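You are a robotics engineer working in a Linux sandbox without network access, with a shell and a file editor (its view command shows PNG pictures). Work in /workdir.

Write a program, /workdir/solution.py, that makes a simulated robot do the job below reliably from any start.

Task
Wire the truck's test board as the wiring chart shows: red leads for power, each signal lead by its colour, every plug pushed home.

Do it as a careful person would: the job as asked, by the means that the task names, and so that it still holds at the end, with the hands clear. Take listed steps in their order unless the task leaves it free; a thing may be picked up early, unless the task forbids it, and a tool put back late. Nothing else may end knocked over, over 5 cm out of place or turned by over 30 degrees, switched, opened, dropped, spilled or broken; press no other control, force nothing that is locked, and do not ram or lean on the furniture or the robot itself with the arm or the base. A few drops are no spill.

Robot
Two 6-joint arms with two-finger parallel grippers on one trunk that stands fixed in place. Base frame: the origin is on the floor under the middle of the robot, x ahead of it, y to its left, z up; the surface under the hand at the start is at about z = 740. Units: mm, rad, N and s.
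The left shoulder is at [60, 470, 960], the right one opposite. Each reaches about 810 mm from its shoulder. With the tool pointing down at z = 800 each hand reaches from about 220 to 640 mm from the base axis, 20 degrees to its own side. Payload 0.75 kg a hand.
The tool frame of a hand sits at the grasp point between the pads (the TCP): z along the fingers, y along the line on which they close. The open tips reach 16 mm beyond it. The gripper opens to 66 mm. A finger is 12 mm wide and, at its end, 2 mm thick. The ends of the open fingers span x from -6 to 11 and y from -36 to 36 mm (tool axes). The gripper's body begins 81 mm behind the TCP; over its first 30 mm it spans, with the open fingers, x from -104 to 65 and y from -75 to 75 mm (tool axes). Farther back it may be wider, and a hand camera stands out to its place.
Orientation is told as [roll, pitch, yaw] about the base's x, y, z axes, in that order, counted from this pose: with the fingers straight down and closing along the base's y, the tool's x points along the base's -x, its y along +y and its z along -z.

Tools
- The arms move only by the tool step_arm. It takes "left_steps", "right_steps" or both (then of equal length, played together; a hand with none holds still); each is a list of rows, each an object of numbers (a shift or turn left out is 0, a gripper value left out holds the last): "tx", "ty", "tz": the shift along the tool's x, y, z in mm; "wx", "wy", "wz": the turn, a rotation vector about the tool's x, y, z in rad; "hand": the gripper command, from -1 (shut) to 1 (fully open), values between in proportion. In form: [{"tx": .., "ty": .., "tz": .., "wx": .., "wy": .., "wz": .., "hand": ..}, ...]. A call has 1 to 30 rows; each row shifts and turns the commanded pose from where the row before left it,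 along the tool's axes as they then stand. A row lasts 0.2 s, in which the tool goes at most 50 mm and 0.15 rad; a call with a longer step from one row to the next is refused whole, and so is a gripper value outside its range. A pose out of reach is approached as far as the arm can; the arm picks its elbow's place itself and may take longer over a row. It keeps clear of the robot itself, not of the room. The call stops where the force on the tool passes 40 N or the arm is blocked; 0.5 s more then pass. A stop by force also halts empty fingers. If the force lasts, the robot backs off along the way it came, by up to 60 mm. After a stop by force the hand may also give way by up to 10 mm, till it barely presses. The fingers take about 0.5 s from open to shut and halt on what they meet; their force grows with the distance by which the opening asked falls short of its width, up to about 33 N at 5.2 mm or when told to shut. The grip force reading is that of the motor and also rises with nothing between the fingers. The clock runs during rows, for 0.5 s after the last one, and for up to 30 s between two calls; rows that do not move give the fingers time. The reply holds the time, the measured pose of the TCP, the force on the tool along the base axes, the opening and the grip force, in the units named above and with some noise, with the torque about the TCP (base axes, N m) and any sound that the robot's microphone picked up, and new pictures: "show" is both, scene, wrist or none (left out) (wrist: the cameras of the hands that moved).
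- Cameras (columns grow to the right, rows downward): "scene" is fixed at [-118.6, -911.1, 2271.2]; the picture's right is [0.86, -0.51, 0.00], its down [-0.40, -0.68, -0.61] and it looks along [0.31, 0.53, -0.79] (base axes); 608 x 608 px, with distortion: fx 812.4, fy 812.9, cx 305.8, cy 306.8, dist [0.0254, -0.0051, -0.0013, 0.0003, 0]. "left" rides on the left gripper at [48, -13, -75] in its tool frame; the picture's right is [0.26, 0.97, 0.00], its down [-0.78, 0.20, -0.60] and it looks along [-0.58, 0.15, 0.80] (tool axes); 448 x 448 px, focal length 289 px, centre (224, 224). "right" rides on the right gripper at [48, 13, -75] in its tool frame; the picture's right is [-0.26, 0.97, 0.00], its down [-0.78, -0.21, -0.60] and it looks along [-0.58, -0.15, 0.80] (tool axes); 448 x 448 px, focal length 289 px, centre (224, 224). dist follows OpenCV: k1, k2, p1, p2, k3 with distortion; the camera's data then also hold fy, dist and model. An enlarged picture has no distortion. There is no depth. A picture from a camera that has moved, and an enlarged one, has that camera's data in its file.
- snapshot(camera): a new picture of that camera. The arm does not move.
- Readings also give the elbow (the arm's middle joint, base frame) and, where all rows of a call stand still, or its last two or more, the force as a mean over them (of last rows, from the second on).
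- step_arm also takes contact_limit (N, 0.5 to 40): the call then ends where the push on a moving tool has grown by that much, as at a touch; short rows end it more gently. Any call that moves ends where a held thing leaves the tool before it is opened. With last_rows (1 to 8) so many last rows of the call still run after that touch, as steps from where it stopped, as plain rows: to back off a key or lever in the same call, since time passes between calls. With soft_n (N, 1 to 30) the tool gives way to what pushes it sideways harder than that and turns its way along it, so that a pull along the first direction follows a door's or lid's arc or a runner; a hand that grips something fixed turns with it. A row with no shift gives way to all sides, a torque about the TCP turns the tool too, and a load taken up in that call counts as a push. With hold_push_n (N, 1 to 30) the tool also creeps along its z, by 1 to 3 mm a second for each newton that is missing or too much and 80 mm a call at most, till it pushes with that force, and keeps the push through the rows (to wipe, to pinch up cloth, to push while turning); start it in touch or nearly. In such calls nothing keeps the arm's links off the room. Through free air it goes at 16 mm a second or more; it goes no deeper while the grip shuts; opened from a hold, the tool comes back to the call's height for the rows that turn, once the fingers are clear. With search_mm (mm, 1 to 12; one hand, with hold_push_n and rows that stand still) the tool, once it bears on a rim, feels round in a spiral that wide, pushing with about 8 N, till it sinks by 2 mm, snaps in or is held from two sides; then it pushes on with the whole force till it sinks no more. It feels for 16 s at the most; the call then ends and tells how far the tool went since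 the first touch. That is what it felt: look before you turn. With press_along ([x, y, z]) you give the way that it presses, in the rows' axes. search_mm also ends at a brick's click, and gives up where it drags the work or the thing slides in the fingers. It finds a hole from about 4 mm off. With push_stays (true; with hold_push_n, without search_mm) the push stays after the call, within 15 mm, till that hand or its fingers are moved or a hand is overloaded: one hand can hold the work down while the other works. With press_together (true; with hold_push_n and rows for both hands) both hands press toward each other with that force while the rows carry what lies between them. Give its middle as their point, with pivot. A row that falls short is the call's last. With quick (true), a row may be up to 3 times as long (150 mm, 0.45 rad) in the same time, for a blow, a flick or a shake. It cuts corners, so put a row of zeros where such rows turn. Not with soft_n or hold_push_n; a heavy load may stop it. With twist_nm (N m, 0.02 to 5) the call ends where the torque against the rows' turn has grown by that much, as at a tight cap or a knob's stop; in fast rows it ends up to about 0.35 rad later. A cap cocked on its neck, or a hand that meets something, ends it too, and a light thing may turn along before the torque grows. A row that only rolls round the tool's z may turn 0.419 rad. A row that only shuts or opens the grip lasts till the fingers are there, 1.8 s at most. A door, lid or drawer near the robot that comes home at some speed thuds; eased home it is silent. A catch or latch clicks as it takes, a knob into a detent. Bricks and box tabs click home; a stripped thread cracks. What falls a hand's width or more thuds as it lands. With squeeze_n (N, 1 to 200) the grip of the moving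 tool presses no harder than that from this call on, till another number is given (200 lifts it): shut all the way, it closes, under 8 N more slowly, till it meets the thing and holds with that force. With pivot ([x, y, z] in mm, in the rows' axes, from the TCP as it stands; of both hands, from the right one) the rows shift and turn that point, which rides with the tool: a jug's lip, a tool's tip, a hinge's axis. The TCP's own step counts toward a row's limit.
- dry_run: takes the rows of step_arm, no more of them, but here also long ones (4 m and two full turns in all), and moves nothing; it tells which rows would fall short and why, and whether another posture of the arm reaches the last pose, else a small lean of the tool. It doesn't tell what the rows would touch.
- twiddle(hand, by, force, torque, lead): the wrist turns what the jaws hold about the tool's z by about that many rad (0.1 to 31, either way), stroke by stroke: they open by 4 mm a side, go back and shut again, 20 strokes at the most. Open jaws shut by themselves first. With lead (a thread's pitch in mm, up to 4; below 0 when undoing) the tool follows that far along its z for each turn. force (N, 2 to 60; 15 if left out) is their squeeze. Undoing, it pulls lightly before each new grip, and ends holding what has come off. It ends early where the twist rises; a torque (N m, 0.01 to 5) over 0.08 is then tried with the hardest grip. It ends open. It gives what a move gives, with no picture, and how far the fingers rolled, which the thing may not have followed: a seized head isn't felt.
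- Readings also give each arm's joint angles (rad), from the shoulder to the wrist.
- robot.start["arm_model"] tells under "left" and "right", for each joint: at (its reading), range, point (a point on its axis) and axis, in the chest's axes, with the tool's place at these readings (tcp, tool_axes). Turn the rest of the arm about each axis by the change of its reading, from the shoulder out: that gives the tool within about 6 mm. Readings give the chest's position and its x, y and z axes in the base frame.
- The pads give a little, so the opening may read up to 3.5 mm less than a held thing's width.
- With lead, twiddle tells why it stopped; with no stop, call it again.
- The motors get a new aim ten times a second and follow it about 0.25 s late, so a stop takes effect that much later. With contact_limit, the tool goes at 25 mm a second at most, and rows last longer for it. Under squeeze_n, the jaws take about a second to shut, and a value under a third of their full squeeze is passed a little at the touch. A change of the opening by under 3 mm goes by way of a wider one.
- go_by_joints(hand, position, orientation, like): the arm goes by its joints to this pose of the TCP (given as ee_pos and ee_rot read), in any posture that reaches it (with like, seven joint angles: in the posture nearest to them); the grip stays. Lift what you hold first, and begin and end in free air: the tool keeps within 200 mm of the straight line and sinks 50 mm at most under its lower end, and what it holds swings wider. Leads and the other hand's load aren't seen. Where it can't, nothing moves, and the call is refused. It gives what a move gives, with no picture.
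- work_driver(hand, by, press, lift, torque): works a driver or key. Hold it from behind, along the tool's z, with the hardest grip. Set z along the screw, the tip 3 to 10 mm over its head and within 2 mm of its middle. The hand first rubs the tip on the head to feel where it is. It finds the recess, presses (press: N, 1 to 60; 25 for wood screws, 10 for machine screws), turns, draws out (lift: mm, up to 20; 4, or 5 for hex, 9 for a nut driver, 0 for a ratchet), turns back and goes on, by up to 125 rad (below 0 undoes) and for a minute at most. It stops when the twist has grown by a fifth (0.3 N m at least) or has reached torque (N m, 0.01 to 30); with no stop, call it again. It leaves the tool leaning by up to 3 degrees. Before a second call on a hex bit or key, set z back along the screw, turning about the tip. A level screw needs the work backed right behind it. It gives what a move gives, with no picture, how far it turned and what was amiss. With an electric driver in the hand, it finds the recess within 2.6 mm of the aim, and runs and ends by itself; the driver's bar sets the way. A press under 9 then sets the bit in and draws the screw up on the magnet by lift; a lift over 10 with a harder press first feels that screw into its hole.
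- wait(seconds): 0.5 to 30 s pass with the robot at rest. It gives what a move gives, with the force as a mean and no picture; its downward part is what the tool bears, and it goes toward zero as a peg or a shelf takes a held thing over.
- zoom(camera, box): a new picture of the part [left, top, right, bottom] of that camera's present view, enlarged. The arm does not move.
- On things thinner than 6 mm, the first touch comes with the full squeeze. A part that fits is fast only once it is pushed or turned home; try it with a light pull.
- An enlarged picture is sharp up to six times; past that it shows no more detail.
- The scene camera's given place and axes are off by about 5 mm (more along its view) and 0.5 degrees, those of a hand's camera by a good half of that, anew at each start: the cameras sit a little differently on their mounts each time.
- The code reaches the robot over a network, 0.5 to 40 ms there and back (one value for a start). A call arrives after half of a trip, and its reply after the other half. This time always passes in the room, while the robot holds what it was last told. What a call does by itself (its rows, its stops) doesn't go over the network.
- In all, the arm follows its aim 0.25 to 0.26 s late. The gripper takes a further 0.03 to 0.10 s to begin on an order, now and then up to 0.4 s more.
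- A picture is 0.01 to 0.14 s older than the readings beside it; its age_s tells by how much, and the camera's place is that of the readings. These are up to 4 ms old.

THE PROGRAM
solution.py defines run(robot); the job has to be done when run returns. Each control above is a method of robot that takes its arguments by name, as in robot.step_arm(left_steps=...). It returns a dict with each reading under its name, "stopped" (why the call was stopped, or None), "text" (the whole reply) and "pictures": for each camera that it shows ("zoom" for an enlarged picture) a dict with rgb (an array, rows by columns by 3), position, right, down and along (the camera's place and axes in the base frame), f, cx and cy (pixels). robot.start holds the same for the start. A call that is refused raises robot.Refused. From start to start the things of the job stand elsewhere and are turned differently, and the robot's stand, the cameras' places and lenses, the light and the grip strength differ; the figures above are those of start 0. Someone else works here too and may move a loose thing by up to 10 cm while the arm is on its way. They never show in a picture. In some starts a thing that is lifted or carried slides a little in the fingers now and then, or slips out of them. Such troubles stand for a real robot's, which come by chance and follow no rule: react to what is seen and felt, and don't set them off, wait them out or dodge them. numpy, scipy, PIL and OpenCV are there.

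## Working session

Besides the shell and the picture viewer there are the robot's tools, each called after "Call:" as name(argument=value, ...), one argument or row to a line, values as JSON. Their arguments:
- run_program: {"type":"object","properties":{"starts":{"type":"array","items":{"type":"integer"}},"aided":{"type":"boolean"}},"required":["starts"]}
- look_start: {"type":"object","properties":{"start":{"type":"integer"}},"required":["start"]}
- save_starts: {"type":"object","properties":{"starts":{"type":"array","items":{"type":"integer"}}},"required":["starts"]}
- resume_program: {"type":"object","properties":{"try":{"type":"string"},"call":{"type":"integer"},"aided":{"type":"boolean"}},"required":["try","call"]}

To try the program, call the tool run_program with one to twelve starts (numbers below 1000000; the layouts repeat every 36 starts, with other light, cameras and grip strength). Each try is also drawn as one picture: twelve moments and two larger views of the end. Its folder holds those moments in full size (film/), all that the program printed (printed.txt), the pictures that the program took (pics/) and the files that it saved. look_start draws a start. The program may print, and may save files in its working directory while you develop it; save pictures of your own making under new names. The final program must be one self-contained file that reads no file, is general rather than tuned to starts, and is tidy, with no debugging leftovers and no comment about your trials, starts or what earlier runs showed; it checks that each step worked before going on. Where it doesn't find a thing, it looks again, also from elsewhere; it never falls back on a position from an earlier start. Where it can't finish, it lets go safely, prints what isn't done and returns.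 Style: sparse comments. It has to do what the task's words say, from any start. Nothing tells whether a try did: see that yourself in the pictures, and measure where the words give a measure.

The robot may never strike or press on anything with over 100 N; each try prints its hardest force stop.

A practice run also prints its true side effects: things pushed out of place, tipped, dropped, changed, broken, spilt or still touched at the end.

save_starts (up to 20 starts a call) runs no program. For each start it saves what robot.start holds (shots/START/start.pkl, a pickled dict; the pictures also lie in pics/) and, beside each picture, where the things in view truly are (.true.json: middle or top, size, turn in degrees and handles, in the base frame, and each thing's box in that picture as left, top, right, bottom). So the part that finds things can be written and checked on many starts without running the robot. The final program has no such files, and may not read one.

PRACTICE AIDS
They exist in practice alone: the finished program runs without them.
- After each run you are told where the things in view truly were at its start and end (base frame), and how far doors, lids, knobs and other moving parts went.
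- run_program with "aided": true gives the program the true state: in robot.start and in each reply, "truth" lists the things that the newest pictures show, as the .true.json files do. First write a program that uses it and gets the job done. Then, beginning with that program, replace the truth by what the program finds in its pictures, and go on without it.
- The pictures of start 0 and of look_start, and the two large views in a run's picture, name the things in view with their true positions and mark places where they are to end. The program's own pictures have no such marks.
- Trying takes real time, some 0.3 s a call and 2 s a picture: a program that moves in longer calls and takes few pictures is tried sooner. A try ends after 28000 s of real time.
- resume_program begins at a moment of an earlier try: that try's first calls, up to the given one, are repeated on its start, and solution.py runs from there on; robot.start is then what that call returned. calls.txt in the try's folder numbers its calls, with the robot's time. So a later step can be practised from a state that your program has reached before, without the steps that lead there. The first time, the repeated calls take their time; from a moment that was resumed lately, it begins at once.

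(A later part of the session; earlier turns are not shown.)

```bash
cd /workdir; cat dev/p3_task.py
```

```text
# ---------------------------------------------------------------- planning

WIRING = [('yellow', 0, 3), ('yellow', 1, 5), ('yellow', 2, 4), ('yellow', 6, 8), ('yellow', 7, 9),
          ('black', 10, 13), ('purple', 11, 12), ('blue', 14, 17), ('green', 15, 18), ('orange', 16, 19)]
COLOUR_AT = {k: colour for colour, *sockets in WIRING for k in sockets}
PARTNER = {k: a + b - k for _, a, b in WIRING for k in (a, b)}
LEANS = np.radians(np.arange(5, 51, 5))
TALL = 75.0
HOVER = 50.0
CARRY = 35.0
BULK = np.array([(x, y, z) for x in (-104, -60, -20, 20, 65) for y in (-75, -38, 0, 38, 75) for z in (-81, -111)])

# How a plug goes in: `grasp` is the hand's pose in the plug's frame and `slant` the plug's turn in the socket.
Plan = collections.namedtuple('Plan', 'cost arm grasp slant', defaults=(None,) * 3)
# How a cable is pinched: at a step of its path, the hand turned by `yaw` and the plugs lying toward `heading`.
Pinch = collections.namedtuple('Pinch', 'cost arm step yaw heading')
# A lead to plug in: the first plug and its socket, the leads to be moved before and the area to be kept clear.
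Goal = collections.namedtuple('Goal', 'cost lead plug socket movers area')


def seat(shape, socket, depth=None, slant=(0, 0, 0)):
    """The pose of a plug whose tip is so deep in a socket; pushed home if no depth is given."""
    depth = shape.tip - shape.shoulder if depth is None else depth
    return pose(turn(slant), (depth, socket_y(socket), 0)) @ pose(np.eye(3), -shape.tip * X)


def lying(shape, x, y, heading):
    return pose(turn(Z * heading), (x, y, TABLE + shape.rest))


def grasp_of(shape, lean):
    """The pose of the hand in the frame of a plug that lies on the table."""
    along = (-1 - 20 * max(lean - 0.7, 0) if shape is POWER else 1) - 22 * np.tan(max(0.33 - lean, 0))
    return hand_at(np.array([along, 0, 5 * np.sin(lean) - shape.rest]), 0, lean)


def upright(place, height, yaw):
    return hand_at(np.r_[place, TABLE + height], yaw, 0)


def backed(hand, by):
    return shifted(hand, -by * hand[:3, 2])


def raised(hand, level=CARRY):
    return shifted(hand, max(level - apply(hand, TIPS)[2], 0) * Z)


def crowding(hand, opening):
    """Zero where the gripper is well clear of the board, infinite where it would touch."""
    blade = FINGER[0][:4] + np.linspace(0, 1, 5)[:, None, None] * (FINGER[0][[4, 6, 5, 7]] - FINGER[0][:4])
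    fingers = np.vstack([finger_points(blade.reshape(-1, 3), side, opening) for side in (1, -1)])
    x, _, z = apply(hand, fingers).T
    room = np.maximum(-x, z - TOP).min()
    x, _, z = apply(hand, BULK).T
    body = min(np.maximum(-x, z - TOP).min(), np.maximum(35 - x, z - TALL).min(), z.min() - TABLE, 130 - x.max())
    return np.inf if min(room, body - 4) < 0 else max(3 - room, 0) + max(15 - body, 0) / 3


def awkwardness(arm, hand, opening):
    """Grows as a pose nears the arm's limits, the board or the robot's trunk."""
    cost = arm.strain(hand)
    if cost < np.inf:
        from_trunk = np.linalg.norm(apply(arm.calibration.board() @ hand, BULK)[:, :2], axis=1).min()
        cost += crowding(hand, opening) + max(130 - from_trunk, 0) ** 2 / 50
    return cost


def stooping(arm, hand, shape):
    """How awkward it is to come down on a plug with open fingers."""
    cost = awkwardness(arm, hand, shape.width + 10)
    return cost + arm.strain(backed(hand, HOVER)) / 2 if cost < np.inf else cost


def reaching(arm, hand):
    """The pose, tipped about the fingertips away from the shoulder if the arm cannot stretch that far."""
    tips = apply(hand, TIPS)
    axis = unit(np.cross(tips - apply(inverse(arm.calibration.board()), arm.shoulder), Z))
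    for angle in np.arange(0, 0.6, 0.08):
        R = turn(axis * angle) @ hand[:3, :3]
        if arm.strain(pose(R, tips - R @ TIPS)) < 0.5:
            return pose(R, tips - R @ TIPS)
    return hand


def alike(A, B):
    return np.linalg.norm((A - B)[:2, 3]) < 12 and abs(wrap(heading_of(A) - heading_of(B))) < 0.5


def loop_of(socket):
    """The outline of the lead that will hang from a socket."""
    middle, half = socket_y((socket + PARTNER[socket]) / 2), abs(socket - PARTNER[socket]) * PITCH / 2
    t = np.linspace(-1, 1, 11)
    return np.c_[(0.42 * half - 172) * (1 - t ** 4), middle + half * t]


def trailing(first, mate, socket):
    """Where a plug is likely to lie once the first of its lead is in a socket: the cable turns it outward."""
    side = np.sign(PARTNER[socket] - socket)
    forward, outward = np.maximum((-15 - first[0, 3], side * (socket_y(socket) - first[1, 3])), 0)
    angle = min(0.07 + (forward / 138) ** 2 + outward / 240, 1.75)
    swing, pivot = turn(-Z * angle * (side + heading_of(mate) / 2.5)), apply(mate, -30 * X)
    return pose(swing @ mate[:3, :3], pivot + swing @ (mate[:3, 3] - pivot))


def within(points, outline, margin):
    """Tells whether any of a set of points lies within a margin of the outline's hull."""
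    sides = ConvexHull(outline).equations
    return (points @ sides[:, :2].T + sides[:, 2]).max(-1).min(-1) < margin


def beside(xs, ys):
    """Points on both sides of the x axis."""
    return np.vstack([patch(xs, ys, 1), patch(xs, ys, 1) * [1, -1, 1]])


def clutter_at(chart, plug):
    """How much lies beside a plug or, worse, on it."""
    side = plug.shape.width / 2
    top, middle = (apply(plug.pose, beside(xs, (0.5, side - 2.7))) for xs in ((-6, 16), (-5, 7)))
    cover = sum(chart.share(colour, middle if colour == 'black' else top).mean()
                for colour in chart.maps if colour != plug.colour)
    return 15 * chart.taken(apply(plug.pose, beside((-9, 9), (side + 3, side + 9)))).mean() + 50 * cover


def seating(view, colour, socket):
    """The pose of the plug in a socket and how well the picture bears it out."""
    shape = shape_of(colour)
    starts = [shifted(seat(shape, socket), -out * X) for out in np.arange(0, shape.tip - shape.shoulder + 1, 4)]
    fits = [fit_plug(view, colour, start, (3, 0.7, 0.5, 0.05, 0.06, 0.1), (1.6, 1.0, 0.7, 0.5)) for start in starts]
    M, share = max(fits, key=lambda fit: fit[1] + 0.01 * fit[0][0, 3])
    note('  seat', socket, '%.2f' % share, gap(M, starts[0]) * [1, 1, 1, 57, 57, 57])  #D
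    return M, share


def carriage(lead, pinch, spot):
    """The hand's poses that lift a pinched lead till its plugs hang free, and those that lay it down on a spot.

    It comes down on an arc that keeps the cable taut, so that the plugs tip over and lie straight.
    """
    start, toward = lead.path[pinch.step], lead.path[[0, -1]].mean(0) - lead.path[pinch.step]
    leg = min(max(pinch.step, LEAD - pinch.step), 175) - 12
    reach, yaw = leg + 44, pinch.yaw + wrap(spot[2] - pinch.heading)
    ahead = np.array([np.cos(spot[2]), np.sin(spot[2])])
    end = spot[:2] - (leg + (19 if lead.shape is POWER else 5)) * ahead
    top = np.minimum(start + 0.55 * toward, (-125, np.inf))
    up = [upright(start, 10, pinch.yaw), upright(start + 0.25 * (top - start), 0.55 * reach + 15, pinch.yaw),
          upright(top, reach + 28, pinch.yaw)]
    arc = [(end + (1.3 * reach - 32) * (1 - np.cos(angle)) * ahead, reach * np.sin(angle))
           for angle in np.radians([74, 62, 48, 32, 16, 0])]
    arc = [(arc[0][0], reach + 28)] + arc[:-1] + [(end, 3.5)]
    down = [upright(place, height, yaw) for place, height in arc]
    return [reaching(pinch.arm, hand) for hand in up], [reaching(pinch.arm, hand) for hand in down]


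class Planner:
    """Knows what lies where and chooses what to do next."""

    def __init__(self, arms):
        self.arms, self.chart = arms, Chart((-170, 0), (210, 540), TABLE + 5)
        self.home, self.loose, self.leads, self.ways = {}, [], [], {}
        self.attempts, self.refusals, self.berth = np.zeros((0, 2)), [], None
        self.idle = self.restless = 0

    def take_stock(self):
        """Finds the loose plugs on the chart, the leads that they belong to and which of those lies on which."""
        before, self.loose, self.leads = self.loose, [], []
        for colour in MIXES:
            wanted = sum(COLOUR_AT[k] == colour and k not in self.home for k in COLOUR_AT)
            plugs = []
            for score, M in find_plugs(self.chart, colour, 0.75)[:wanted] if wanted else ():
                known = [plug for plug in before if plug.colour == colour and alike(plug.pose, M) and plug not in plugs]
                plug = known[0] if known else Plug(colour, M)
                plug.pose, plug.score = M, score
                plug.clutter = clutter_at(self.chart, plug)
                plugs.append(plug)
            self.loose += plugs
            plugs += [plug for k, plug in self.home.items() if plug.colour == colour and PARTNER[k] not in self.home]
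            self.leads += find_leads(self.chart, plugs) if plugs else []
        for a, b in itertools.combinations(self.leads, 2):
            votes = a.lies_on(self.chart, b)
            if votes:
                (b if votes > 0 else a).riders.add(a if votes > 0 else b)
        self.berth = self.chart.room(self.taken_without(self.leads))

    def taken_without(self, leads):
        """Marks what else lies on the table."""
        taken = self.chart.taken(self.chart.grid) > 0.5
        for lead in leads:
            taken &= ~self.chart.near(lead.line, 5) & ~self.chart.near(lead.line[len(lead.path):], 15)
        return taken

    def attempt(self, place):
        self.attempts = np.vstack([self.attempts, place])

    def attempts_at(self, points, radius):
        """How often the fingers have gone for something here in vain."""
        return np.sum(np.linalg.norm(self.attempts[:, None] - points, axis=2).min(1, initial=np.inf) < radius)

    def ways_in(self, socket):
        """The ways to hold a plug while it goes into a socket, the best first. A slant toward the shoulder adds reach."""
        if socket not in self.ways:
            shape, ways = shape_of(COLOUR_AT[socket]), []
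            slants = [(0.012, 0, 0.025), (0.025, 0, 0.05)] if shape is POWER else [(0.2, 0, 0), (0.4, 0, 0)]
            for arm, lean in itertools.product(self.arms, LEANS):
                grasp, options = grasp_of(shape, lean), []
                for extra, slant in zip((0, 1.5, 3), -arm.side * np.array([(0, 0, 0)] + slants)):
                    hand = seat(shape, socket, slant=slant) @ grasp
                    cost = 2 * arm.strain(hand) + crowding(hand, shape.width) + arm.strain(raised(shifted(hand, -35 * X)))
                    options.append(Plan(cost + extra + ((lean - 0.52) / 0.3) ** 2, arm, grasp, slant))
                ways.append(min(options, key=lambda way: way.cost))
            ways.sort(key=lambda way: way.cost)
            self.ways[socket] = [way._replace(cost=way.cost - ways[0].cost) for way in ways if way.cost < np.inf]
        return self.ways[socket]

    def plan(self, place, socket):
        """The best way to take a plug from where it lies into a socket."""
        best = Plan(np.inf)
        for way in self.ways_in(socket):
            if way.cost < best.cost:
                cost = way.cost + stooping(way.arm, place @ way.grasp, shape_of(COLOUR_AT[socket]))
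                cost += 1.5 * sum(k == socket and grasp is way.grasp for k, grasp in self.refusals)
                best = way._replace(cost=cost) if cost < best.cost else best
        return best

    def hardship(self, first, mate, socket):
        """How hard it is to plug in both ends from these poses. The first must not pass over the other's cable."""
        side, mouth = np.sign(PARTNER[socket] - socket), np.array([-30, socket_y(socket), 0])
        own, goal = side * apply(inverse(mate), [first[:3, 3], mouth])[:, 1]
        if min(own, goal - 12, side * (mouth[1] - mate[1, 3]) - 18) < 0:
            return np.inf
        then = trailing(first, mate, socket)
        cost = max(np.linalg.norm((mate[:3, 3] - mouth)[:2]) - 200, 0) / 6 + 0.5 * (gap(then, mate)[5]) ** 2
        cost += (max(20 - self.chart.least(self.berth, apply(then, np.array([-8, 8])[:, None] * X)), 0) / 9) ** 2
        if cost < 30:
            cost += self.plan(first, socket).cost + 0.4 * min(self.plan(then, PARTNER[socket]).cost, 12)
        return cost

    def trouble(self, lead, plug, socket):
        """How hard it is to plug in a lead from where it lies, beginning with this plug."""
        if len(lead.plugs) < 2:
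            return np.inf
        cost = sum((1.0 if end is plug else 0.6) * (end.clutter + 6 * self.attempts_at(end.pose[:2, 3], 12))
                   for end in lead.loose)
        if lead.socket is not None:
            return cost + self.plan(plug.pose, socket).cost
        crossed = (lead.winding > 0) != ((plug is lead.plugs[0]) == (socket < PARTNER[socket]))
        return cost + (14 if lead.shape is POWER else 7) * crossed + self.hardship(plug.pose, plug.mate.pose, socket)

    def goals(self, lead):
        for socket in COLOUR_AT:
            free = COLOUR_AT[socket] == lead.colour and socket not in self.home
            if free and (PARTNER[socket] == lead.socket or lead.socket is None and PARTNER[socket] not in self.home):
                for plug in lead.loose or [None]:
                    yield plug, socket

    def choose(self):
        """The lead that can be plugged in after the fewest moves of itself and of others."""
        def piled(leads):
            more = set().union(leads, *[lead.riders for lead in leads])
            return more if more == leads else piled(more)

        goals = []
        for lead in self.leads:
            whole = lead.socket is None
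            bearable = (7 if whole else 15) + 3 * min(self.restless, 4 if whole else 1)
            others = [other for other in self.leads if other is not lead and other.socket is None
                      and (whole or lead not in other.riders)]
            for plug, socket in self.goals(lead):
                loop, trouble = loop_of(socket), self.trouble(lead, plug, socket)
                in_loop = {other for other in others if within(other.marks, loop, 22)}
                choices = [(bearable, in_loop | {lead}, loop)]
                if trouble < bearable:
                    swept = np.vstack([loop, lead.path])
                    if whole:
                        swept = np.vstack([swept, apply(trailing(plug.pose, plug.mate.pose, socket), 18 * X)[:2]])
                    in_sweep = {other for other in others if within(other.marks[-len(other.loose):], swept, 8)}
                    choices.append((trouble, in_loop | in_sweep, swept))
                for cost, movers, area in choices:
                    movers = {other for other in piled(movers | lead.riders) if other is lead or other in others}
                    movers -= set(others) if self.idle > 16 else set()
                    cost += sum(10 + 2 * self.attempts_at(other.path, 6) for other in movers)
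                    cost += abs(lead.path[-1, 1] - socket_y(socket)) / 200 - 200 * (not whole)
                    cost += 3 * sum(k in (socket, PARTNER[socket]) for k, _ in self.refusals)
                    goals.append(Goal(cost, lead, plug, socket, movers, area))
        return min(goals, key=lambda goal: goal.cost, default=None)

    def spots(self, lead, goal):
        """Places to lay a lead as (cost, (x, y, heading) of its plugs), the best first."""
        chart, whole = self.chart, lead.socket is None
        spots = np.array(list(itertools.product(np.arange(-290, -60, 10), np.arange(-480, 481, 10),
                                                np.arange(-4, 5) * 0.3)))
        cos, sin = np.cos(spots[:, 2:]), np.sin(spots[:, 2:])

        def laid(xs):
            x, y = np.array([(x, y * min((x + 162) / 22, 1) ** 0.5 * whole) for x in xs for y in (-22, 22)]).T
            return np.stack([spots[:, :1] + cos * x - sin * y, spots[:, 1:2] + sin * x + cos * y], -1)

        plugs, cable = laid((-15, 0, 15, 30)), laid(np.arange(-161 if whole else -70, -20, 7))
        marks = laid((-140, -70, 0) if whole else (0,))
        room = chart.room(self.taken_without([lead]) | ~chart.seen & on_table(chart.grid, 15))
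        loose = chart.near(np.vstack([np.zeros((0, 2))] + [other.line for other in self.leads if other is not lead]), 2)
        cost = (np.maximum(28 - chart.least(room, plugs), 0) / 6) ** 2
        cost += 7 * np.clip((12 - chart.least(chart.room(loose), cable)) / 10, 0, 1) + 3 * spots[:, 2] ** 2
        cost += 100 * ~(on_table(plugs, 25).all(1) & on_table(cable, -12).all(1) & (plugs[..., 0] < -40).all(1))
        own = [goal.socket] if lead is goal.lead else [socket for _, socket in self.goals(lead)]
        ends = socket_y(np.array([sorted((k, PARTNER[k] if whole else k)) for k in own]).reshape(-1, 2))
        astray = np.abs(spots[:, 1:2] - np.clip(spots[:, 1:2], ends[:, 1], ends[:, 0])).min(1, initial=1000)
        cost += astray / 200 + np.clip((astray - 30) / 15, 0, 14 if lead is goal.lead else 6)
        cost -= spots[:, 0] / 100 * (lead is goal.lead)
        pending = [a for _, a, b in WIRING if not {a, b} <= set(self.home)]
        blocked = sum(within(marks, loop_of(a), 28) for a in pending if lead.shape is POWER or a not in own)
        if lead is goal.lead and goal.movers == {lead}:
            cost += 0.3 * blocked
        else:
            cost += 4 * np.minimum(blocked, 2) + 30 * within(marks, goal.area, 28) * (lead is not goal.lead)
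        if not whole:
            span = np.linalg.norm(cable[:, 0] - (-30, socket_y(lead.socket)), axis=1)
            cost += np.maximum(span - 190, 0) / 4 + np.maximum(50 - np.abs(spots[:, 1] - socket_y(lead.socket)), 0) / 6
        order = np.argsort(cost)
        return [(cost[k], spots[k]) for k in np.r_[order[:40], order[40:2400:12]]]

    def pinches(self, lead):
        """Ways to pinch a lead near its middle, the best first."""
        options = []
        for step in np.arange(14, 295, 10):
            place, along = lead.path[step], lead.along[step]
            frame = pose(turn(Z * np.arctan2(along[1], along[0])), np.r_[place, 0])
            cost = abs(step - LEAD / 2) / 10 + 5 * self.attempts_at(place, 8) + 100 * ~on_table(place, -14)
            cost += 25 * self.chart.taken(apply(frame, beside((-6, 6), (5, 11)))).mean()
            cost += 20 * max(0.6 - self.chart.share(cable_of(lead.colour), lead.path[step - 5:step + 6]).mean(), 0)
            inward = np.sign(apply(inverse(frame), np.r_[lead.path[[0, -1]].mean(0), 0])[1])
            for arm, yaw in itertools.product(self.arms, heading_of(frame) + np.array([0, np.pi])):
                total = cost + awkwardness(arm, upright(place, 0, yaw), 22)
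                options.append(Pinch(total, arm, step, yaw, heading_of(frame) + inward * np.pi / 2))
        return sorted((pinch for pinch in options if pinch.cost < 100), key=lambda pinch: pinch.cost)

    def plan_shift(self, lead, goal):
        """The pinch and the spot for moving a whole lead, or None."""
        pinches, best, least = self.pinches(lead), None, 80.0
        pinches = [pinch for arm in self.arms for pinch in [p for p in pinches if p.arm is arm][:10]]
        a, b = sorted((goal.socket, PARTNER[goal.socket]))
        for cost, spot in self.spots(lead, goal):
            if lead is goal.lead and any(cost + pinch.cost < least for pinch in pinches):
                left, right = (lying(lead.shape, *spot) @ pose(np.eye(3), y * Y) for y in (22, -22))
                cost += min(self.hardship(left, right, a), self.hardship(right, left, b), 15)
            for pinch in pinches:
                if cost + pinch.cost < least:
                    up, down = carriage(lead, pinch, spot)
                    total = cost + pinch.cost + abs(wrap(spot[2] - pinch.heading))
                    total += (pinch.arm.strain(up[-1]) + pinch.arm.strain(down[0])) / 2
                    total += awkwardness(pinch.arm, down[-1], 16) if total < least else 0
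                    if total < least and pinch.arm.turns_freely(up[-1], down[0]):
                        best, least = (pinch, spot), total
        note(' shift cost %.1f' % least); self.last = least  #D
        return best

    def plan_move(self, plug, goal):
        """How to hold the loose plug of a half plugged lead and a better place for it, or None."""
        shape, best, least = plug.shape, None, 40.0
        hindrance = plug.clutter / 3 + 6 * self.attempts_at(plug.pose[:2, 3], 12)
        holds = [Plan(hindrance + stooping(arm, plug.pose @ grasp, shape), arm, grasp, np.zeros(3))
                 for arm in self.arms for grasp in (grasp_of(shape, lean) for lean in LEANS[:7])]
        for cost, spot in self.spots(goal.lead, goal)[:100]:
            place = lying(shape, *spot)
            cost += self.plan(place, goal.socket).cost if cost < least else 0
            for hold in holds:
                if hold.cost < 22 and cost + hold.cost < least:
                    total = cost + hold.cost + stooping(hold.arm, place @ hold.grasp, shape)
                    if total < least and hold.arm.turns_freely(plug.pose @ hold.grasp, place @ hold.grasp):
                        best, least = (hold, place), total
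        note(' move cost %.1f' % least); self.last = least  #D
        return best
```

```bash
cd /workdir; cat dev/p4_job.py
```

```text
# ---------------------------------------------------------------- the job

class Hold:
    """A plug in the fingers; `held` is its pose in the tool's frame."""

    def __init__(self, plan, plug, held):
        self.arm, self.grasp, self.slant, self.socket, self.held = plan.arm, plan.grasp, plan.slant, plug.socket, held
        self.colour, self.shape, self.full = plug.colour, plug.shape, plug.shape.tip - plug.shape.shoulder

    def hand(self, depth, off=(0, 0, 0)):
        """The hand's pose with the plug's tip so deep in the socket."""
        R = self.held[:3, :3]
        unrolled = R @ turn(X * np.arctan2(R[1, 2], R[1, 1])) if self.shape is SIGNAL else R
        plug = shifted(seat(self.shape, self.socket, depth, self.slant), off)
        return plug @ inverse(pose(unrolled, self.held[:3, 3]))

    def tip(self):
        return apply(self.arm.tool() @ self.held, self.shape.tip * X) - socket_y(self.socket) * Y

    def refit(self, view):
        """Measures the plug anew, since it may have slid or tipped in the fingers; returns how well it fits."""
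        tool = view.cam @ inverse(self.arm.mount)
        guess = tool @ self.held
        M, share = fit_plug(view, self.colour, guess, (1.5, 0.5, 1.5, 0.15, 0.08, 0.02))
        if share < (0.45 if self.colour == 'black' else 0.72):
            for x, z, tip in itertools.product((-5, 0, 5), (-4, 0, 4), (-0.25, 0, 0.25)):
                start = guess @ pose(turn(Y * tip), (x, 0, z))
                other, value = fit_plug(view, self.colour, start, (3, 0.5, 3, 0.15, 0.15, 0.02), (2.5, 1.5, 0.8, 0.5))
                M, share = (other, value) if value > max(share + 0.1, 0.5) else (M, share)
        dump(view, 'held', plugs=[(self.colour, M)], guess=guess)  #D
        change = gap(inverse(tool) @ M, self.held)  #D
        note(' held %.2f' % share, (inverse(tool) @ M)[:3, 3], change[:3], np.degrees(change[3:]), self.arm.width)  #D
        if share > 0.45:
            self.held = inverse(tool) @ M
        return share

    def sight(self, view, socket=None):
        view.cover(apply(view.cam @ inverse(self.arm.mount) @ self.held, np.vstack(self.shape.solids)))
        return self.arm.calibration.sight(view, socket)

    def face(self, first):
        """Looks at plug and socket, from a little aside so that the hole shows between the fingers."""
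        arm = self.arm
        for aside, lower in ((4.5, 0), (2.5, 3), (6.5, 1.5)):
            eye = (self.hand(-12) @ arm.mount)[:3, 3]
            off = (0, -arm.side * aside, min(12 * eye[2] / (-12 - eye[0]) - 7, 0) - lower)
            if not arm.go(self.hand(-17, off), self.hand(-12, off), speed=12, exact=True) or not self.shape.fills(arm.width):
                note(' DROPPED', arm.width)  #D
                return False
            if first or lower:
                self.sight(arm.look())
            view = arm.look_at(seat(self.shape, self.socket, 2)[:3, 3], 190)
            self.refit(view)
            if self.sight(view, self.socket):
                break
            note(' NOHOLE')  #D
        note(' front', self.tip(), 'crowd %.1f' % crowding(self.hand(self.full), self.shape.width))  #D
        return crowding(self.hand(self.full - 1), self.shape.width) + arm.strain(self.hand(0)) < np.inf

    def line_up(self, off):
        """Brings the tip just before the hole, with every joint already moving the way that it will go on."""
        arm = self.arm
        near, inside = (arm.joints_for(self.hand(depth, off)) for depth in (-4, 2))
        run_up = near - np.where(inside > near, 0.008, -0.008)
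        for k in range(3):
            done = arm.go(self.hand(-8, off), run_up, near, self.hand(-2.5, off), speed=6, exact=True, again=k > 0)
            note(' pre', self.tip() - off)  #D
            if not done or np.linalg.norm((self.tip() - off)[1:]) < 0.7 + 0.3 * k:
                break
        return done

    def push(self, off):
        """Pushes ever harder unless the tip glances off; tells whether the plug snapped home."""
        arm, point, entry = self.arm, apply(self.held, self.shape.tip * X), None
        arm.heard = arm.heard.replace('snap', '')
        for force in (0, 5, 9, 12, 15, 18, 21):
            depth, *across = self.tip() - off
            inside = depth > self.full / 3.8
            if np.linalg.norm(across) > (5 if inside else 3) or depth > self.full + 4:
                break
            if force > self.shape.entry and not inside:
                break
            done = arm.press(self.hand(max(depth, 0) + 2, off), point, force * X)
            note(' push' if force else ' try', force, self.tip(), arm.force, arm.heard)  #D
            if entry is None and self.tip()[0] > 2.5:
                entry = np.clip(self.tip() * (0, 1, 1), -2, 2)
            if 'snap' in arm.heard:
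                arm.press(self.hand(self.full + 1, off), point, 13 * X)
                arm.bias += 0.4 * ((off if entry is None else entry) - arm.bias)
                note(' firm', self.tip(), arm.force, np.degrees(gap(arm.tool(), self.hand(self.full))[3:]), 'bias', arm.bias)  #D
                return True
            if not done:
                break
        return False

    def insert(self, socket, refusals):
        """Carries the plug to its socket and tries the hole, first where it is seen and then round about."""
        arm, self.socket = self.arm, socket
        if not arm.go(raised(arm.tool()), raised(self.hand(-30)), self.hand(-22), speed=35):
            return False
        angles = np.array([0, 1, 0.5, 1.5]) * np.pi + refusals * np.pi / 4
        for k, off in enumerate([np.zeros(3)] * 2 + [1.4 * (np.cos(angle) * Y + np.sin(angle) * Z) for angle in angles]):
            if not self.face(k == 0) or not self.line_up(arm.bias + off):
                note(' ODD')  #D
                return False
            if self.push(arm.bias + off):
                return True
            dump(arm.look_at(seat(self.shape, self.socket, 0)[:3, 3], 190), 'stuck', plugs=[(self.colour, arm.tool() @ self.held)])  #D
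            arm.relax()
            arm.go(shifted(arm.tool(), -(self.tip()[0] + 14) * X), speed=8)
        return False


class Job:
    def __init__(self, robot):
        self.calibration = Calibration()
        self.arms = [Arm(robot, name, self.calibration) for name in ('left', 'right')]
        self.planner = Planner(self.arms)
        self.home, self.chart = self.planner.home, self.planner.chart
        self.tried, self.parked, self.proud = set(), set(), set()
        self.pushed = collections.Counter()

    def rise(self, arm, *targets, **options):
        """Lifts the empty hand clear and takes it on; tells whether it got there."""
        for _ in range(3):
            if arm.go(raised(arm.tool(), 70), *targets, **options):
                return True
            arm.go(shifted(arm.tool(), np.array([-15, 0, 15])), speed=10)
        return False

    def park(self, arm):
        aside = hand_at(np.array([-240, arm.side * 400, 230]), 0, 0)
        if arm not in self.parked and self.rise(arm, aside, opening=OPENING):
            self.parked.add(arm)
        return arm in self.parked

    def make_room(self, arm):
        if not all(self.park(other) for other in self.arms if other is not arm):
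            raise Stuck('An arm is held fast.')
        self.parked.discard(arm)

    def let_go(self, arm, opening):
        arm.relax()
        arm.grip(opening)
        arm.go(backed(arm.tool(), 40), speed=20)

    # -- looking

    def find_board(self):
        for arm in self.arms:
            arm.mount = find_mount(arm.look([60, 100, 388, 428]))[0]
        for x, y, lean in ((-170, 150, 0.25), (-120, 200, 0.25), (-230, 120, 0.3)):
            seen = []
            for arm in self.arms:
                arm.go(hand_at(np.array([x, arm.side * y, 210]), -0.26 * arm.side, lean), exact=True)
                view = arm.look()
                seen.append(self.calibration.sight(view) and self.calibration.sight(arm.look([112, 112, 336, 336])))
                table = patch((-210, -10), view.cam[1, 3] + np.array([-200, 200]), 4) + TABLE * Z
                white = np.nanmedian(sample(view.masked(view.rgb), view.project(table)), 0)
                arm.cast = white / white.mean()
            if all(seen):
                return
        raise Stuck('The board was not found.')

    def overlook(self, y):
        """Takes a hand to where its camera sees the table around y from high above."""
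        options = []
        for arm, lower, aside in itertools.product(self.arms, (0, 25, 50), (0, 25, 50)):
            hand = hand_at(np.array([-320 + lower / 2, y + arm.side * aside, 345 - lower]), -0.26 * arm.side, 0.12)
            options.append((arm.strain(hand) + (lower + abs(aside - 25)) / 20 + 2 * (arm in self.parked), arm, hand))
        _, arm, hand = min(options, key=lambda option: option[0])
        self.make_room(arm)
        self.rise(arm, hand, opening=OPENING, rest=1)
        return arm

    def survey(self, y):
        """Charts the table around y."""
        y = np.clip(y, -355, 355)
        arm = self.overlook(y)
        views = [arm.look([left, 0, left + 244, 244]) for left in ((0, 204) if y > 0 else (204, 0))]
        seen = [view for view in views if self.calibration.sight(view)]
        for view in views:
            view.cam = (seen or views)[-1].cam
        self.chart.enter(*views)
        dump(views[0], 'survey', seen=len(seen), more=[pack(views[1])], home=list(self.home))  #D
        note('survey %.0f' % y, len(seen))  #D

    def refresh(self, ys):
        """Charts the table anew around these values of y."""
        ys, middles = np.sort(ys), []
        while len(ys):
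            near, ys = ys[ys < ys[0] + 260], ys[ys >= ys[0] + 260]
            self.chart.erase(near[0] - 25, near[-1] + 25)
            middles.append((near[0] + near[-1]) / 2)
        for y in middles[::-1 if self.arms[1] in self.parked else 1]:
            self.survey(y)
        self.planner.take_stock()

    def inspect(self, first):
        """Looks at five sockets and notes which hold a plug, and which of those stand proud."""
        sockets, middle = self.tried & set(range(first, first + 5)), socket_y(first + 2)
        if not sockets:
            return
        view = self.overlook(middle).look_at(middle * Y, 130)
        seen = self.calibration.sight(view)
        dump(view, 'seats', plugs=[(COLOUR_AT[k], seat(shape_of(COLOUR_AT[k]), k)) for k in sockets], home=sockets)  #D
        for socket in sockets if seen else ():
            M, share = seating(view, COLOUR_AT[socket], socket)
            plug = self.home.pop(socket, None)
            self.proud.discard(socket)
            if share > (0.22 if plug else 0.55):
                known, plug = plug is not None, plug or Plug(COLOUR_AT[socket], M)
                plug.pose, plug.socket, self.home[socket] = M, socket, plug
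                if not known or M[0, 3] < -plug.shape.shoulder - (0.9 if plug.shape is POWER else 0.4):
                    note('CREPT', socket, known)  #D
                    self.proud.add(socket)
            elif plug:  #D
                note('EMPTY', socket)  #D

    def sweep(self, offset=0):
        """Goes over the whole board and table; tells whether nothing was left to do."""
        for first in (15, 10, 5, 0)[::-1 if self.arms[1] in self.parked else 1]:
            self.inspect(first)
        proud = sorted(socket for socket in self.proud if self.pushed[socket] < 2)
        for socket in proud:
            self.push_home(socket)
        if len(self.home) < len(COLOUR_AT):
            for y in (-350, -120, 120, 350)[::-1 if self.arms[1] in self.parked else 1]:
                self.survey(y + offset)
        self.planner.take_stock()
        return not proud and len(self.home) == len(COLOUR_AT)

    # -- moving a lead by its cable

    def find_cable(self, arm, lead, step):
        """Finds a point of a cable again from close by."""
        view = arm.look()
        self.calibration.sight(view)
        place, across = lead.path[step], lead.along[step, ::-1] * [1, -1]
        chart, offsets = Chart(place, (40, 40), TABLE + 2).enter(view), np.arange(-12, 12.1, 0.5)
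        shares = chart.share(cable_of(lead.colour), lead.path[step - 8:step + 9] + offsets[:, None, None] * across)
        shares = gaussian_filter1d(shares.mean(1), 2) - np.abs(offsets) / 50
        dump(view, 'cable', plugs=[], path=lead.path)  #D
        note(' cable %.2f' % shares.max(), offsets[shares.argmax()])  #D
        return place + offsets[shares.argmax()] * across if shares.max() > 0.2 else None

    def shift(self, lead, pinch, spot):
        """Lifts a lead by its cable and lays it down on a spot."""
        arm, place = pinch.arm, lead.path[pinch.step]
        self.make_room(arm)
        if not self.rise(arm, upright(place, 100, pinch.yaw), upright(place, 50, pinch.yaw), opening=45, exact=True):
            return
        place = self.find_cable(arm, lead, pinch.step)
        if place is None:
            note(' GONE')  #D
            return
        arm.grip(15)
        arm.go(upright(place, 20, pinch.yaw), upright(place, 3, pinch.yaw), speed=15, exact=True)
        for _ in range(4):
            height = apply(arm.tool(), TIPS)[2] - TABLE
            note(' height %.1f' % height, arm.force)  #D
            if height < 0.9 or arm.force[2] > 9 or not arm.correct(-min(height, 3) * Z):
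                break
        note(' down', apply(arm.tool(), TIPS) - np.r_[place, TABLE], arm.force)  #D
        up, down = carriage(lead, pinch, spot)
        if arm.grip(0) and arm.go(up[0], speed=8) and 0.4 < arm.width < 7:
            note(' pinched', arm.width)  #D
            if arm.go(*up[1:], speed=28) and arm.go(down[0], speed=30, rest=2):
                arm.go(*down[1:], speed=18)
            else:
                arm.go(upright(apply(arm.tool(), TIPS)[:2] - (40, 0), 30, pinch.yaw), speed=15)
            note(' laid', arm.width)  #D
        else:  #D
            note(' BAD PINCH', arm.width)  #D
        self.let_go(arm, 15)

    # -- plugging in

    def locate(self, arm, plug):
        """Finds a plug again from close by; tells whether it still lies as planned."""
        view = arm.look()
        self.calibration.sight(view)
        found = [plug.pose]
        if plug.socket is None:
            chart = Chart(plug.pose[:2, 3], (65, 65), TABLE + plug.shape.rest).enter(view)
            found = [M for _, M in find_plugs(chart, plug.colour, 0.55) if np.linalg.norm((M - plug.pose)[:2, 3]) < 16]
        if not found:
            dump(view, 'gone', plugs=[(plug.colour, plug.pose)])  #D
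            note(' GONE')  #D
            return False
        planned, plug.pose = plug.pose, fit_plug(view, plug.colour, found[0], (3, 3, 0.7, 0.15, 0.1, 0.2))[0]
        dump(view, 'hover', plugs=[(plug.colour, plug.pose)])  #D
        note(' hover', plug.pose[:3, 3], np.degrees(turn_of(plug.pose[:3, :3])))  #D
        return abs(wrap(heading_of(planned) - heading_of(plug.pose))) < 0.5

    def seize(self, plug, plan):
        """Closes the fingers on a plug on the table or in its socket; returns the Hold, or None."""
        arm, grasp, shape = plan.arm, plan.grasp, plug.shape
        opening = shape.width + 10

        def levelled(M):
            if plug.socket is not None:
                return seat(shape, plug.socket, apply(M, shape.tip * X)[0], plan.slant)
            level = lying(shape, *M[:2, 3], heading_of(M))
            return shifted(level, np.clip(M[2, 3] - level[2, 3], -2, 4) * Z)

        self.make_room(arm)
        hover = backed(levelled(plug.pose) @ grasp, HOVER)
        if not self.rise(arm, raised(hover, 60), hover, opening=opening, exact=True) or not self.locate(arm, plug):
            return None
        arm.go(backed(levelled(plug.pose) @ grasp, 17), speed=12, exact=True)
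        view = arm.look_at(plug.pose[:3, 3], 170)
        found, share = fit_plug(view, plug.colour, plug.pose, (2.5, 2.5, 2, 0.2, 0.1, 0.1))
        dump(view, 'close', plugs=[(plug.colour, found)])  #D
        note(' close %.2f' % share, found[:3, 3], np.degrees(turn_of(found[:3, :3])))  #D
        for rise in (0, 4) if share > 0.3 or plug.socket is not None else ():
            hand = shifted(levelled(found) @ grasp, rise * Z)
            arm.go(hand, speed=5)
            note(' down', gap(arm.tool(), hand)[:3], arm.force)  #D
            held = inverse(arm.tool()) @ found
            arm.grip(0)
            if shape.fills(arm.width):
                R = inverse(grasp)[:3, :3]
                R = turn(Y * turn_of(held[:3, :3] @ R.T)[1]) @ R @ turn(X * np.pi / 6 * (arm.width < 9.8))
                return Hold(plan, plug, pose(R, held[:3, 3] * [1, 0, 1]))
            note(' BAD GRIP', arm.width)  #D
            dump(arm.look(), 'badgrip')  #D
            arm.grip(opening)
        self.let_go(arm, opening)
        return None

    def pick(self, plug, plan):
        """Takes a plug off the table or out of its socket; returns the Hold, or None."""
        hold, arm = self.seize(plug, plan) if plan.arm else None, plan.arm
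        if hold is None:
            self.planner.attempt(plug.pose[:2, 3])
            return None
        if plug.socket is None:
            arm.go(shifted(arm.tool(), [-8 * (plug.pose[0, 3] > -50), 0, 25]), speed=20)
        else:
            arm.go(shifted(arm.tool(), -35 * X), speed=8)
            self.home.pop(plug.socket)
            self.proud.discard(plug.socket)
            plug.socket = None
        hold.refit(arm.look_at((arm.tool() @ hold.held)[:3, 3], 190))
        if plug.shape.fills(arm.width):
            return hold
        note(' SLIPPED', arm.width)  #D
        self.planner.attempt(plug.pose[:2, 3])
        self.lay_down(hold, plug.pose if plug.pose[2, 3] < -15 else lying(plug.shape, -70, plug.pose[1, 3], 0))
        return None

    def lay_down(self, hold, place):
        arm, hand = hold.arm, place @ hold.grasp
        hand = shifted(hand, np.clip(place[2, 3] - (hand @ hold.held)[2, 3], 1.5, 8) * Z)
        if arm.width > 0.5:
            arm.go(shifted(arm.tool(), -15 * X * (apply(arm.tool(), TIPS)[0] > -45)), speed=10)
            if arm.go(raised(arm.tool()), raised(hand), shifted(hand, 12 * Z), speed=35, exact=True):
                arm.go(hand, speed=6)
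        self.let_go(arm, hold.shape.width + 10)

    def plug_in(self, plug, socket):
        """Tells whether the plug went home; if it did not, it is left on the table."""
        planner, plan, shape = self.planner, self.planner.plan(plug.pose, socket), plug.shape
        note('PLAN', plug.colour, socket, plug.pose[:2, 3], '%.0f deg' % np.degrees(heading_of(plug.pose)), 'cost %.1f' % plan.cost, plan.arm and plan.arm.name, None if plan.arm is None else 'lean %.0f' % np.degrees(np.arccos(-plan.grasp[2, 2])), '' if plan.slant is None else plan.slant * 57)  #D
        hold, arm = self.pick(plug, plan), plan.arm
        if hold is None:
            return False
        self.tried.add(socket)
        if hold.insert(socket, sum(k == socket for k, _ in planner.refusals)):
            plug.pose, plug.socket, self.home[socket] = seat(shape, socket), socket, plug
            self.let_go(arm, shape.width + 16)
            dump(arm.look_at(plug.pose[:3, 3], 150), 'home', plugs=[(plug.colour, plug.pose)])  #D
            note('HOME', socket)  #D
            return True
        place = lying(shape, min(plug.pose[0, 3], -70), plug.pose[1, 3], heading_of(plug.pose))
        if arm.width > 2:
            planner.refusals.append((socket, plan.grasp))
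            planner.attempt(place[:2, 3])
            arm.trail = Trail()
        self.lay_down(hold, place)
        return False

    def push_home(self, socket):
        note('PLAN push', socket)  #D
        self.pushed[socket] += 1
        hold = self.seize(self.home[socket], self.planner.ways_in(socket)[0])
        if hold:
            hold.push(np.zeros(3))
            self.let_go(hold.arm, hold.shape.width + 16)

    def rearrange(self, goal):
        """Lays the loose end of a half plugged lead better or, failing that, unplugs the other end."""
        planner, lead = self.planner, goal.lead
        plan, place = goal.plug and planner.restless < 3 and planner.plan_move(goal.plug, goal) or (None, None)
        note('PLAN', 'move' if plan else 'unplug', lead.colour, lead.path[-1], plan and (place[:2, 3], heading_of(place)))  #D
        if plan:
            hold = self.pick(goal.plug, plan)
        else:
            place = lying(lead.shape, -90, socket_y(lead.socket), 0)
            hold = self.pick(lead.plugs[0], planner.ways_in(lead.socket)[0])
            for _ in range(2 if hold else 0):
                planner.attempt(place[:2, 3])
                planner.restless = 0
        if hold:
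            self.lay_down(hold, place)
        return place[1, 3]

    def advance(self, goal):
        """Takes the next step toward a goal; returns the values of y around which things may have moved."""
        planner = self.planner
        planner.idle += 1
        if not goal.movers:
            if self.plug_in(goal.plug, goal.socket):
                planner.idle = planner.restless = 0
            return np.r_[goal.lead.line[:, 1], socket_y(goal.socket)]
        lead = min(goal.movers, key=lambda lead: (len(lead.riders & goal.movers), lead is goal.lead, lead.line[:, 0].mean()))
        planner.restless += lead is goal.lead
        if lead.socket is not None:
            return np.r_[lead.line[:, 1], self.rearrange(goal)]
        pinch, spot = planner.plan_shift(lead, goal) or (None, lead.path[-1])
        note('PLAN shift', lead.colour, lead.path[-1], 'for', goal.lead.colour, goal.socket, len(goal.movers), pinch and (pinch.arm.name, int(pinch.step)), 'to', spot)  #D
        planner.attempt(lead.path[pinch.step if pinch else 0])
        if pinch:
            self.shift(lead, pinch, spot)
        return np.r_[lead.line[:, 1], spot[1] - 30, spot[1] + 30, spot[1] - 160 * np.sin(spot[-1]) * bool(pinch)]

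    def wire(self):
        self.sweep()
        searches = 0
        for _ in range(100):
            goal = self.planner.choose()
            dump_state(self.planner, goal)  #D
            if goal is None or self.planner.idle > 24:
                searches += 1
                if self.sweep(30 * (searches % 3 - 1)) or searches > 4:
                    return
                continue
            moved = self.advance(goal)
            self.arms[0].robot.save()  #D
            if any('pop' in arm.heard for arm in self.arms):
                self.arms[0].heard = self.arms[1].heard = ''
                self.sweep()
            elif len(self.home) < len(COLOUR_AT):
                self.refresh(moved)
            else:
                self.planner.take_stock()


class Stuck(Exception):
    pass


def run(robot):
    cv2.setNumThreads(1)
    robot = Rec(robot)  #D
    job = Job(robot)
    robot.job = job  #D
    try:
        job.find_board()
        job.wire()
    except Stuck as trouble:
        print(trouble)
    for arm in job.arms:
        job.park(arm)
    for colour, a, b in WIRING:
        if {a, b} - set(job.home) or {a, b} & job.proud:
            print(f'Not done: the {cable_of(colour)} lead between sockets {a + 1} and {b + 1}, counted from the left.')
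    robot.save(True)  #D
```

```bash
cd /workdir; cat dev/dbg.py; cat dev/sim.py; cat dev/n.py; cat dev/ed.py
```

```text
# ---- debugging aids
import pickle, time
np.set_printoptions(precision=1, suppress=True, linewidth=200)
_count = [0]; _clock = [0.0]; _notes = open('notes.txt', 'w'); _truth = [None]
Arm.moves = []
def note(*a):
    print('%4.0f v%d' % (_clock[0], _count[0]), *a, file=_notes, flush=True)
def pack(view):
    return dict(png=cv2.imencode('.png', np.clip(view.rgb, 0, 255).astype(np.uint8))[1], bits=np.packbits(view.free), f=view.f, centre=view.centre, cam=view.cam, mount=view.mount, cast=view.cast,
             width=view.width, name=view.arm.name, truth=_truth[0], board=view.arm.calibration.board(), q=view.arm.q, tool=view.arm.tool())
def dump(view, tag, **more):
    _count[0] += 1
    pickle.dump(dict(pack(view), tag=tag, **more), open('v%04d_%s.pkl' % (_count[0], tag), 'wb'))

def chart_picture(planner, goal):
    ch = planner.chart; im = np.clip(np.nan_to_num(ch.even) * 215, 0, 255).astype(np.uint8)[::-1, ::-1].copy()
    px = lambda P: np.round((ch.grid[-1, -1, :2] - np.asarray(P)[..., :2])[..., ::-1]).astype(np.int32)
    for lead in planner.leads:
        c = (255, 0, 255) if goal and lead in goal.movers else (0, 200, 0) if goal and lead is goal.lead else (0, 255, 255)
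        for p in px(lead.path[::14]).tolist(): cv2.circle(im, p, 1, c, -1)
        for plug in lead.loose: cv2.line(im, *px(apply(plug.pose, [[18, 0, 0], [30, 0, 0]])).tolist(), c, 2)
        if lead.riders: cv2.putText(im, 'u', px(lead.path[154] - 8).tolist(), 0, .5, (255, 0, 0), 2)
    if goal: cv2.polylines(im, [px(loop_of(goal.socket))], False, (0, 160, 0), 1)
    cv2.putText(im, '%s %.0fs' % (_count[0], _clock[0]), (5, 410), 0, .7, (255, 255, 0), 2)
    return im
def dump_state(planner, goal):
    _count[0] += 1
    cv2.imwrite('c%04d.jpg' % _count[0], chart_picture(planner, goal)[..., ::-1], [cv2.IMWRITE_JPEG_QUALITY, 92])
    note('leads', ' '.join('%s%s(%.0f,%.0f|%.0f|%s)' % (l.colour[:3], '' if len(l.plugs) == 2 else '1', *l.path[-1], l.cost, ','.join('%.1f/%.0f' % (p.score, p.clutter) for p in l.loose)) for l in planner.leads))
    if goal: note('goal', goal.lead.colour, goal.socket, '%.1f' % goal.cost, [l.colour for l in goal.movers], 'trouble %.1f' % planner.trouble(goal.lead, goal.plug, goal.socket))

class Rec:
    def __init__(self, robot):
        self.robot, self.start, self.Refused, self.log, self.t0 = robot, robot.start, robot.Refused, [], time.time()
    def __getattr__(self, name):
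        def call(**kw):
            t = time.time(); r = getattr(self.robot, name)(**kw)
            _clock[0] = r.get('clock', _clock[0]); _truth[0] = r.get('truth', _truth[0])
            if r.get('heard') and r['heard'] != 'snap': note('HEARD', r['heard'])
            self.log.append((name, kw, {k: v for k, v in r.items() if k not in ('pictures', 'text', 'truth')}, time.time() - t))
            return r
        return call
    def save(self, end=False):
        pickle.dump(({k: v for k, v in self.start.items() if k != 'pictures'}, self.log, Arm.moves), open('log.pkl', 'wb'))
        if not end and _clock[0] > 1700: raise Stuck('dev time cap')
        if end: print('real %.0f s, cpu %.0f s, sim %.0f s, %d calls, home %d' % (time.time() - self.t0, time.process_time(), _clock[0], len(self.log), len(self.job.home)))
"""idealised planner run: sim.py s,s,.. [v]"""
import sys,time,types; sys.path.insert(0,'/workdir/dev')
from dv import *
src=open('/workdir/dev/dbg.py').read(); _count=[0]; _clock=[0]; exec(src[src.index('def chart_picture'):src.index('def dump_state')])
RGB={'red':(.78,.2,.19),'yellow':(1.05,.8,.18),'orange':(1.,.52,.23),'green':(.22,.6,.37),'blue':(.24,.42,.87),'purple':(.55,.27,.72),'black':(.2,.2,.21)}
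def render(ch,world):
    S=4; im=np.ones((ch.grid.shape[0]*S,ch.grid.shape[1]*S,3),np.float32)*.95
    px=lambda P: np.round(((np.asarray(P)[...,:2]-ch.grid[0,0,:2])[...,::-1]+.4)*S).astype(np.int32)
    for col,poses,path in world:
        c=np.array(RGB[cable_of(col)]); w=17 if col=='yellow' else 13
        cv2.polylines(im,[px(path)],False,tuple(c*.6),w); cv2.polylines(im,[px(path)],False,tuple(c),w-7)
        for M in poses:
            sh=shape_of(col)
            if M[2,3]>-5: continue
            for solid,cc in zip(sh.solids[::-1],(RGB['black'],RGB[col] if sh is POWER else (.7,.7,.7),RGB[col])): cv2.fillConvexPoly(im,cv2.convexHull(px(apply(M,solid))),cc)
    ch.even[:]=cv2.resize(im,ch.grid.shape[1::-1],interpolation=cv2.INTER_AREA); ch.eyes[:]=ch.grid+1e5*Z; ch.enter()
def join(A,B,sh):
    a,b=(apply(M,sh.tail*X)[:2] for M in (A,B)); t=np.linspace(0,1,60)[:,None]
    for k in np.arange(10,400,2):
        u=Y[:2]*np.sign(a[1]-b[1]); m=(a+b)/2*[0,1]+[min(a[0],b[0])-k,0]; C=[a,a-min(k,50)*A[:2,0],m+45*u,m-45*u,b-min(k,50)*B[:2,0],b]
        p=sum(c*w*t**i*(1-t)**(5-i) for i,(c,w) in enumerate(zip(C,(1,5,10,10,5,1))))
        if np.linalg.norm(np.diff(p,axis=0),axis=1).sum()>305: break
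    return p
def u_shape(sh,x,y,h):
    F=pose(turn(Z*h),(x,y,TABLE+sh.rest)); t=np.linspace(-np.pi/2,np.pi/2,15)
    P=np.vstack([[sh.tail,-22,0],np.c_[-139-22*np.cos(t),22*np.sin(t),0*t],[sh.tail,22,0]])
    return [F@pose(np.eye(3),(0,s,0)) for s in (-22,22)],apply(F,P)[:,:2]
rng=np.random.default_rng(0); verbose='v' in sys.argv
for s in sys.argv[1].split(','):
    rob=types.SimpleNamespace(start=pickle.load(open('/workdir/shots/%s/start.pkl'%s,'rb'))); cal=Calibration(); arms=[Arm(rob,n,cal) for n in ('left','right')]
    P=Planner(arms); fs=select('18:'+s,'survey')[:4]
    for f in fs: v=load(f); P.chart.enter(*v.all)
    cal.state[:3]=v.board[:3,3]; cal.state[3]=heading_of(v.board)
    if 'near' in sys.argv: cal.state[0]=483
    if 'far' in sys.argv: cal.state[0]=583
    t0=time.time(); P.take_stock(); log=[]; ims=[]; T=np.zeros(3)
    L=list(P.leads); world=[]
    while L:
        l=next((l for l in L if not any(l in o.riders for o in L)),L[0]); L.remove(l); world.append([l.colour,[p.pose for p in l.plugs],l.path])
    log.append('(%d/%d r%d)'%(len(P.loose),len(P.leads),sum(len(l.riders) for l in P.leads)))
    for n in range(60):
        t=time.time(); g=P.choose(); T[0]+=time.time()-t; _count[0]=n
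        if g is None: break
        if not g.lead.loose: ims.append(chart_picture(P,g)); log.append('LOST'); verbose=True; break
        P.idle+=1; tr=P.trouble(g.lead,g.plug,g.socket)
        if P.idle>6: print([(l.colour,len(l.plugs),l.cost,[(p.clutter,P.plan(p.pose,g.socket).cost) for p in l.loose]) for l in [g.lead]],[w.cost for w in P.ways[g.socket]]); verbose=True; break
        if g.movers:
            ims.append(chart_picture(P,g))
            lead=min(g.movers,key=lambda lead:(len(lead.riders&g.movers),lead is g.lead,lead.line[:,0].mean())); P.restless+=lead is g.lead
            t=time.time(); r=P.plan_shift(lead,g) if lead.socket is None else P.plan_move(g.plug,g); T[1]+=time.time()-t
            if r and lead.socket is not None: r=r[0],np.r_[r[1][:2,3],heading_of(r[1])]
        else: lead=g.lead
        w=min(world,key=lambda w:min(np.linalg.norm(M[:2,3]-lead.loose[0].pose[:2,3]) for M in w[1])); world=[o for o in world if o is not w]+[w]
        if g.movers:
            if r is None and 'dbg' in sys.argv: print([(round(p.cost,1),p.arm.name,int(p.step),round(p.yaw,1)) for p in P.pinches(lead)[:8]],P.spots(lead,g)[:3]); [print(p.arm.joints_for(h),p.arm.strain(h)) for p in P.pinches(lead)[:2] for u,d in [carriage(lead,p,P.spots(lead,g)[0][1])] for h in (u[0],u[-1],d[0],d[-1])]; sys.exit()
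            if r is None: log.append('NOSHIFT'); P.attempt(lead.path[0]); continue
            pinch,spot=r; log.append('%s%s%s'%(lead.colour[:3],'*' if lead is g.lead else '','' if lead.socket is None else 'H')+('[%.0f]'%P.last if P.last>12 else ''))
            q=spot+rng.normal(size=3)*[5,8,.05]
            if lead.socket is None: w[1],w[2]=u_shape(lead.shape,*q)
            else: w[1]=[lead.plugs[0].pose,lying(lead.shape,*q)]; w[2]=join(*w[1],lead.shape)
        else:
            plug=g.plug; k=int(np.argmin([np.linalg.norm(M[:2,3]-plug.pose[:2,3]) for M in w[1]]))
            if g.lead.socket is None: w[1][1-k]=trailing(w[1][k],w[1][1-k],g.socket)
            w[1][k]=plug.pose=seat(plug.shape,g.socket); plug.socket=g.socket; P.home[g.socket]=plug; w[2]=join(*w[1],plug.shape); P.idle=P.restless=0
            log.append(str(g.socket)+('<%.0f>'%tr if tr>5 else ''))
        render(P.chart,world); t=time.time(); P.take_stock(); T[2]+=time.time()-t
    print(s,'x%.0f'%cal.state[0],'home',len(P.home),'shifts',n-len(P.home),T.round(),' '.join(log),flush=True)
    if verbose: sheet(ims[:15],3,size=600)
"""compact notes: n.py RUN[:start] [from_time [to_time]] [full]"""
import sys,glob,re
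n,_,s=sys.argv[1].partition(':'); full='full' in sys.argv; a=[x for x in sys.argv[2:] if x!='full']
t0=float(a[0]) if a else 0; t1=float(a[1]) if len(a)>1 else 1e9
for d in sorted(glob.glob('/workdir/runs/%03d_start%s'%(int(n),s or '*'))):
    print('==',d.split('/')[-1])
    L=[l.rstrip() for l in open(d+'/notes.txt') if re.match(r' *\d+ v\d',l) and t0<=float(l.split()[0])<=t1]
    sq=lambda l: re.sub(r'\[ +','[',re.sub(r' +',' ',l.strip())).replace('. ',' ').replace('.]',']')
    if full:
        for l in L: print(sq(l)[:260])
        continue
    i=0; out=[]
    while i<len(L):
        l=L[i]
        if ' PLAN ' in l:
            j=i+1
            while j<len(L) and not re.search(r' (PLAN|survey|leads|EMPTY) ',L[j]): j+=1
            body=L[i+1:j]; odd=[b for b in body if re.search('BAD|GONE|DROP|STOP|HEARD|ODD|NOHOLE',b) and 'contact_limit' not in b and 'has grown' not in b]
            tries=sum(' try ' in b for b in body); home=any('HOME' in b for b in body); w=sq(l).split()
            if 'shift' in l: p='%s %s S:%s%s'%(w[0],w[1],w[4][:3],'*' if w[4]==w[8] and w[10]=='1' else '')+('' if any('laid' in b for b in body) else ' --')
            else: p='%s %s %s%s'%(w[0],w[1],w[3][:3],w[4])+('' if home and tries==1 else ' %s%d'%('ok' if home else '--',tries))
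            out.append(p+''.join(' !'+' '.join(sq(b).split()[2:])[:28] for b in odd)); i=j
        else:
            if re.search('EMPTY|CREPT|STOP|HEARD',l): out.append(sq(l)[:60])
            i+=1
    print(' | '.join(out))
def sub(path, old, new):
    s=open(path).read(); assert s.count(old)==1,(path,old[:60],s.count(old)); open(path,'w').write(s.replace(old,new))
def between(path, a, b, new):
    s=open(path).read(); assert s.count(a)==1,(path,a,s.count(a)); i=s.index(a); j=s.index(b,i) if b else len(s); open(path,'w').write(s[:i]+new+s[j:])
C,A,P,T,J,D=('/workdir/dev/'+n+'.py' for n in ('p1_core','p1b_arm','p2_plugs','p3_task','p4_job','dbg'))
```

```bash
cd /workdir; time python3 dev/sim.py 1 2>&1 | tail -5
```

```text
1 x540 home 17 shifts 5 [ 2.  2. 44.] (20/10 r3) 3 0 10 13 yel 5 1 pur 12 11 19 16 18 15 yel* 2 4 yel blu 14 17 6 LOST
real	0m59.516s
user	0m57.425s
sys	0m3.126s
```

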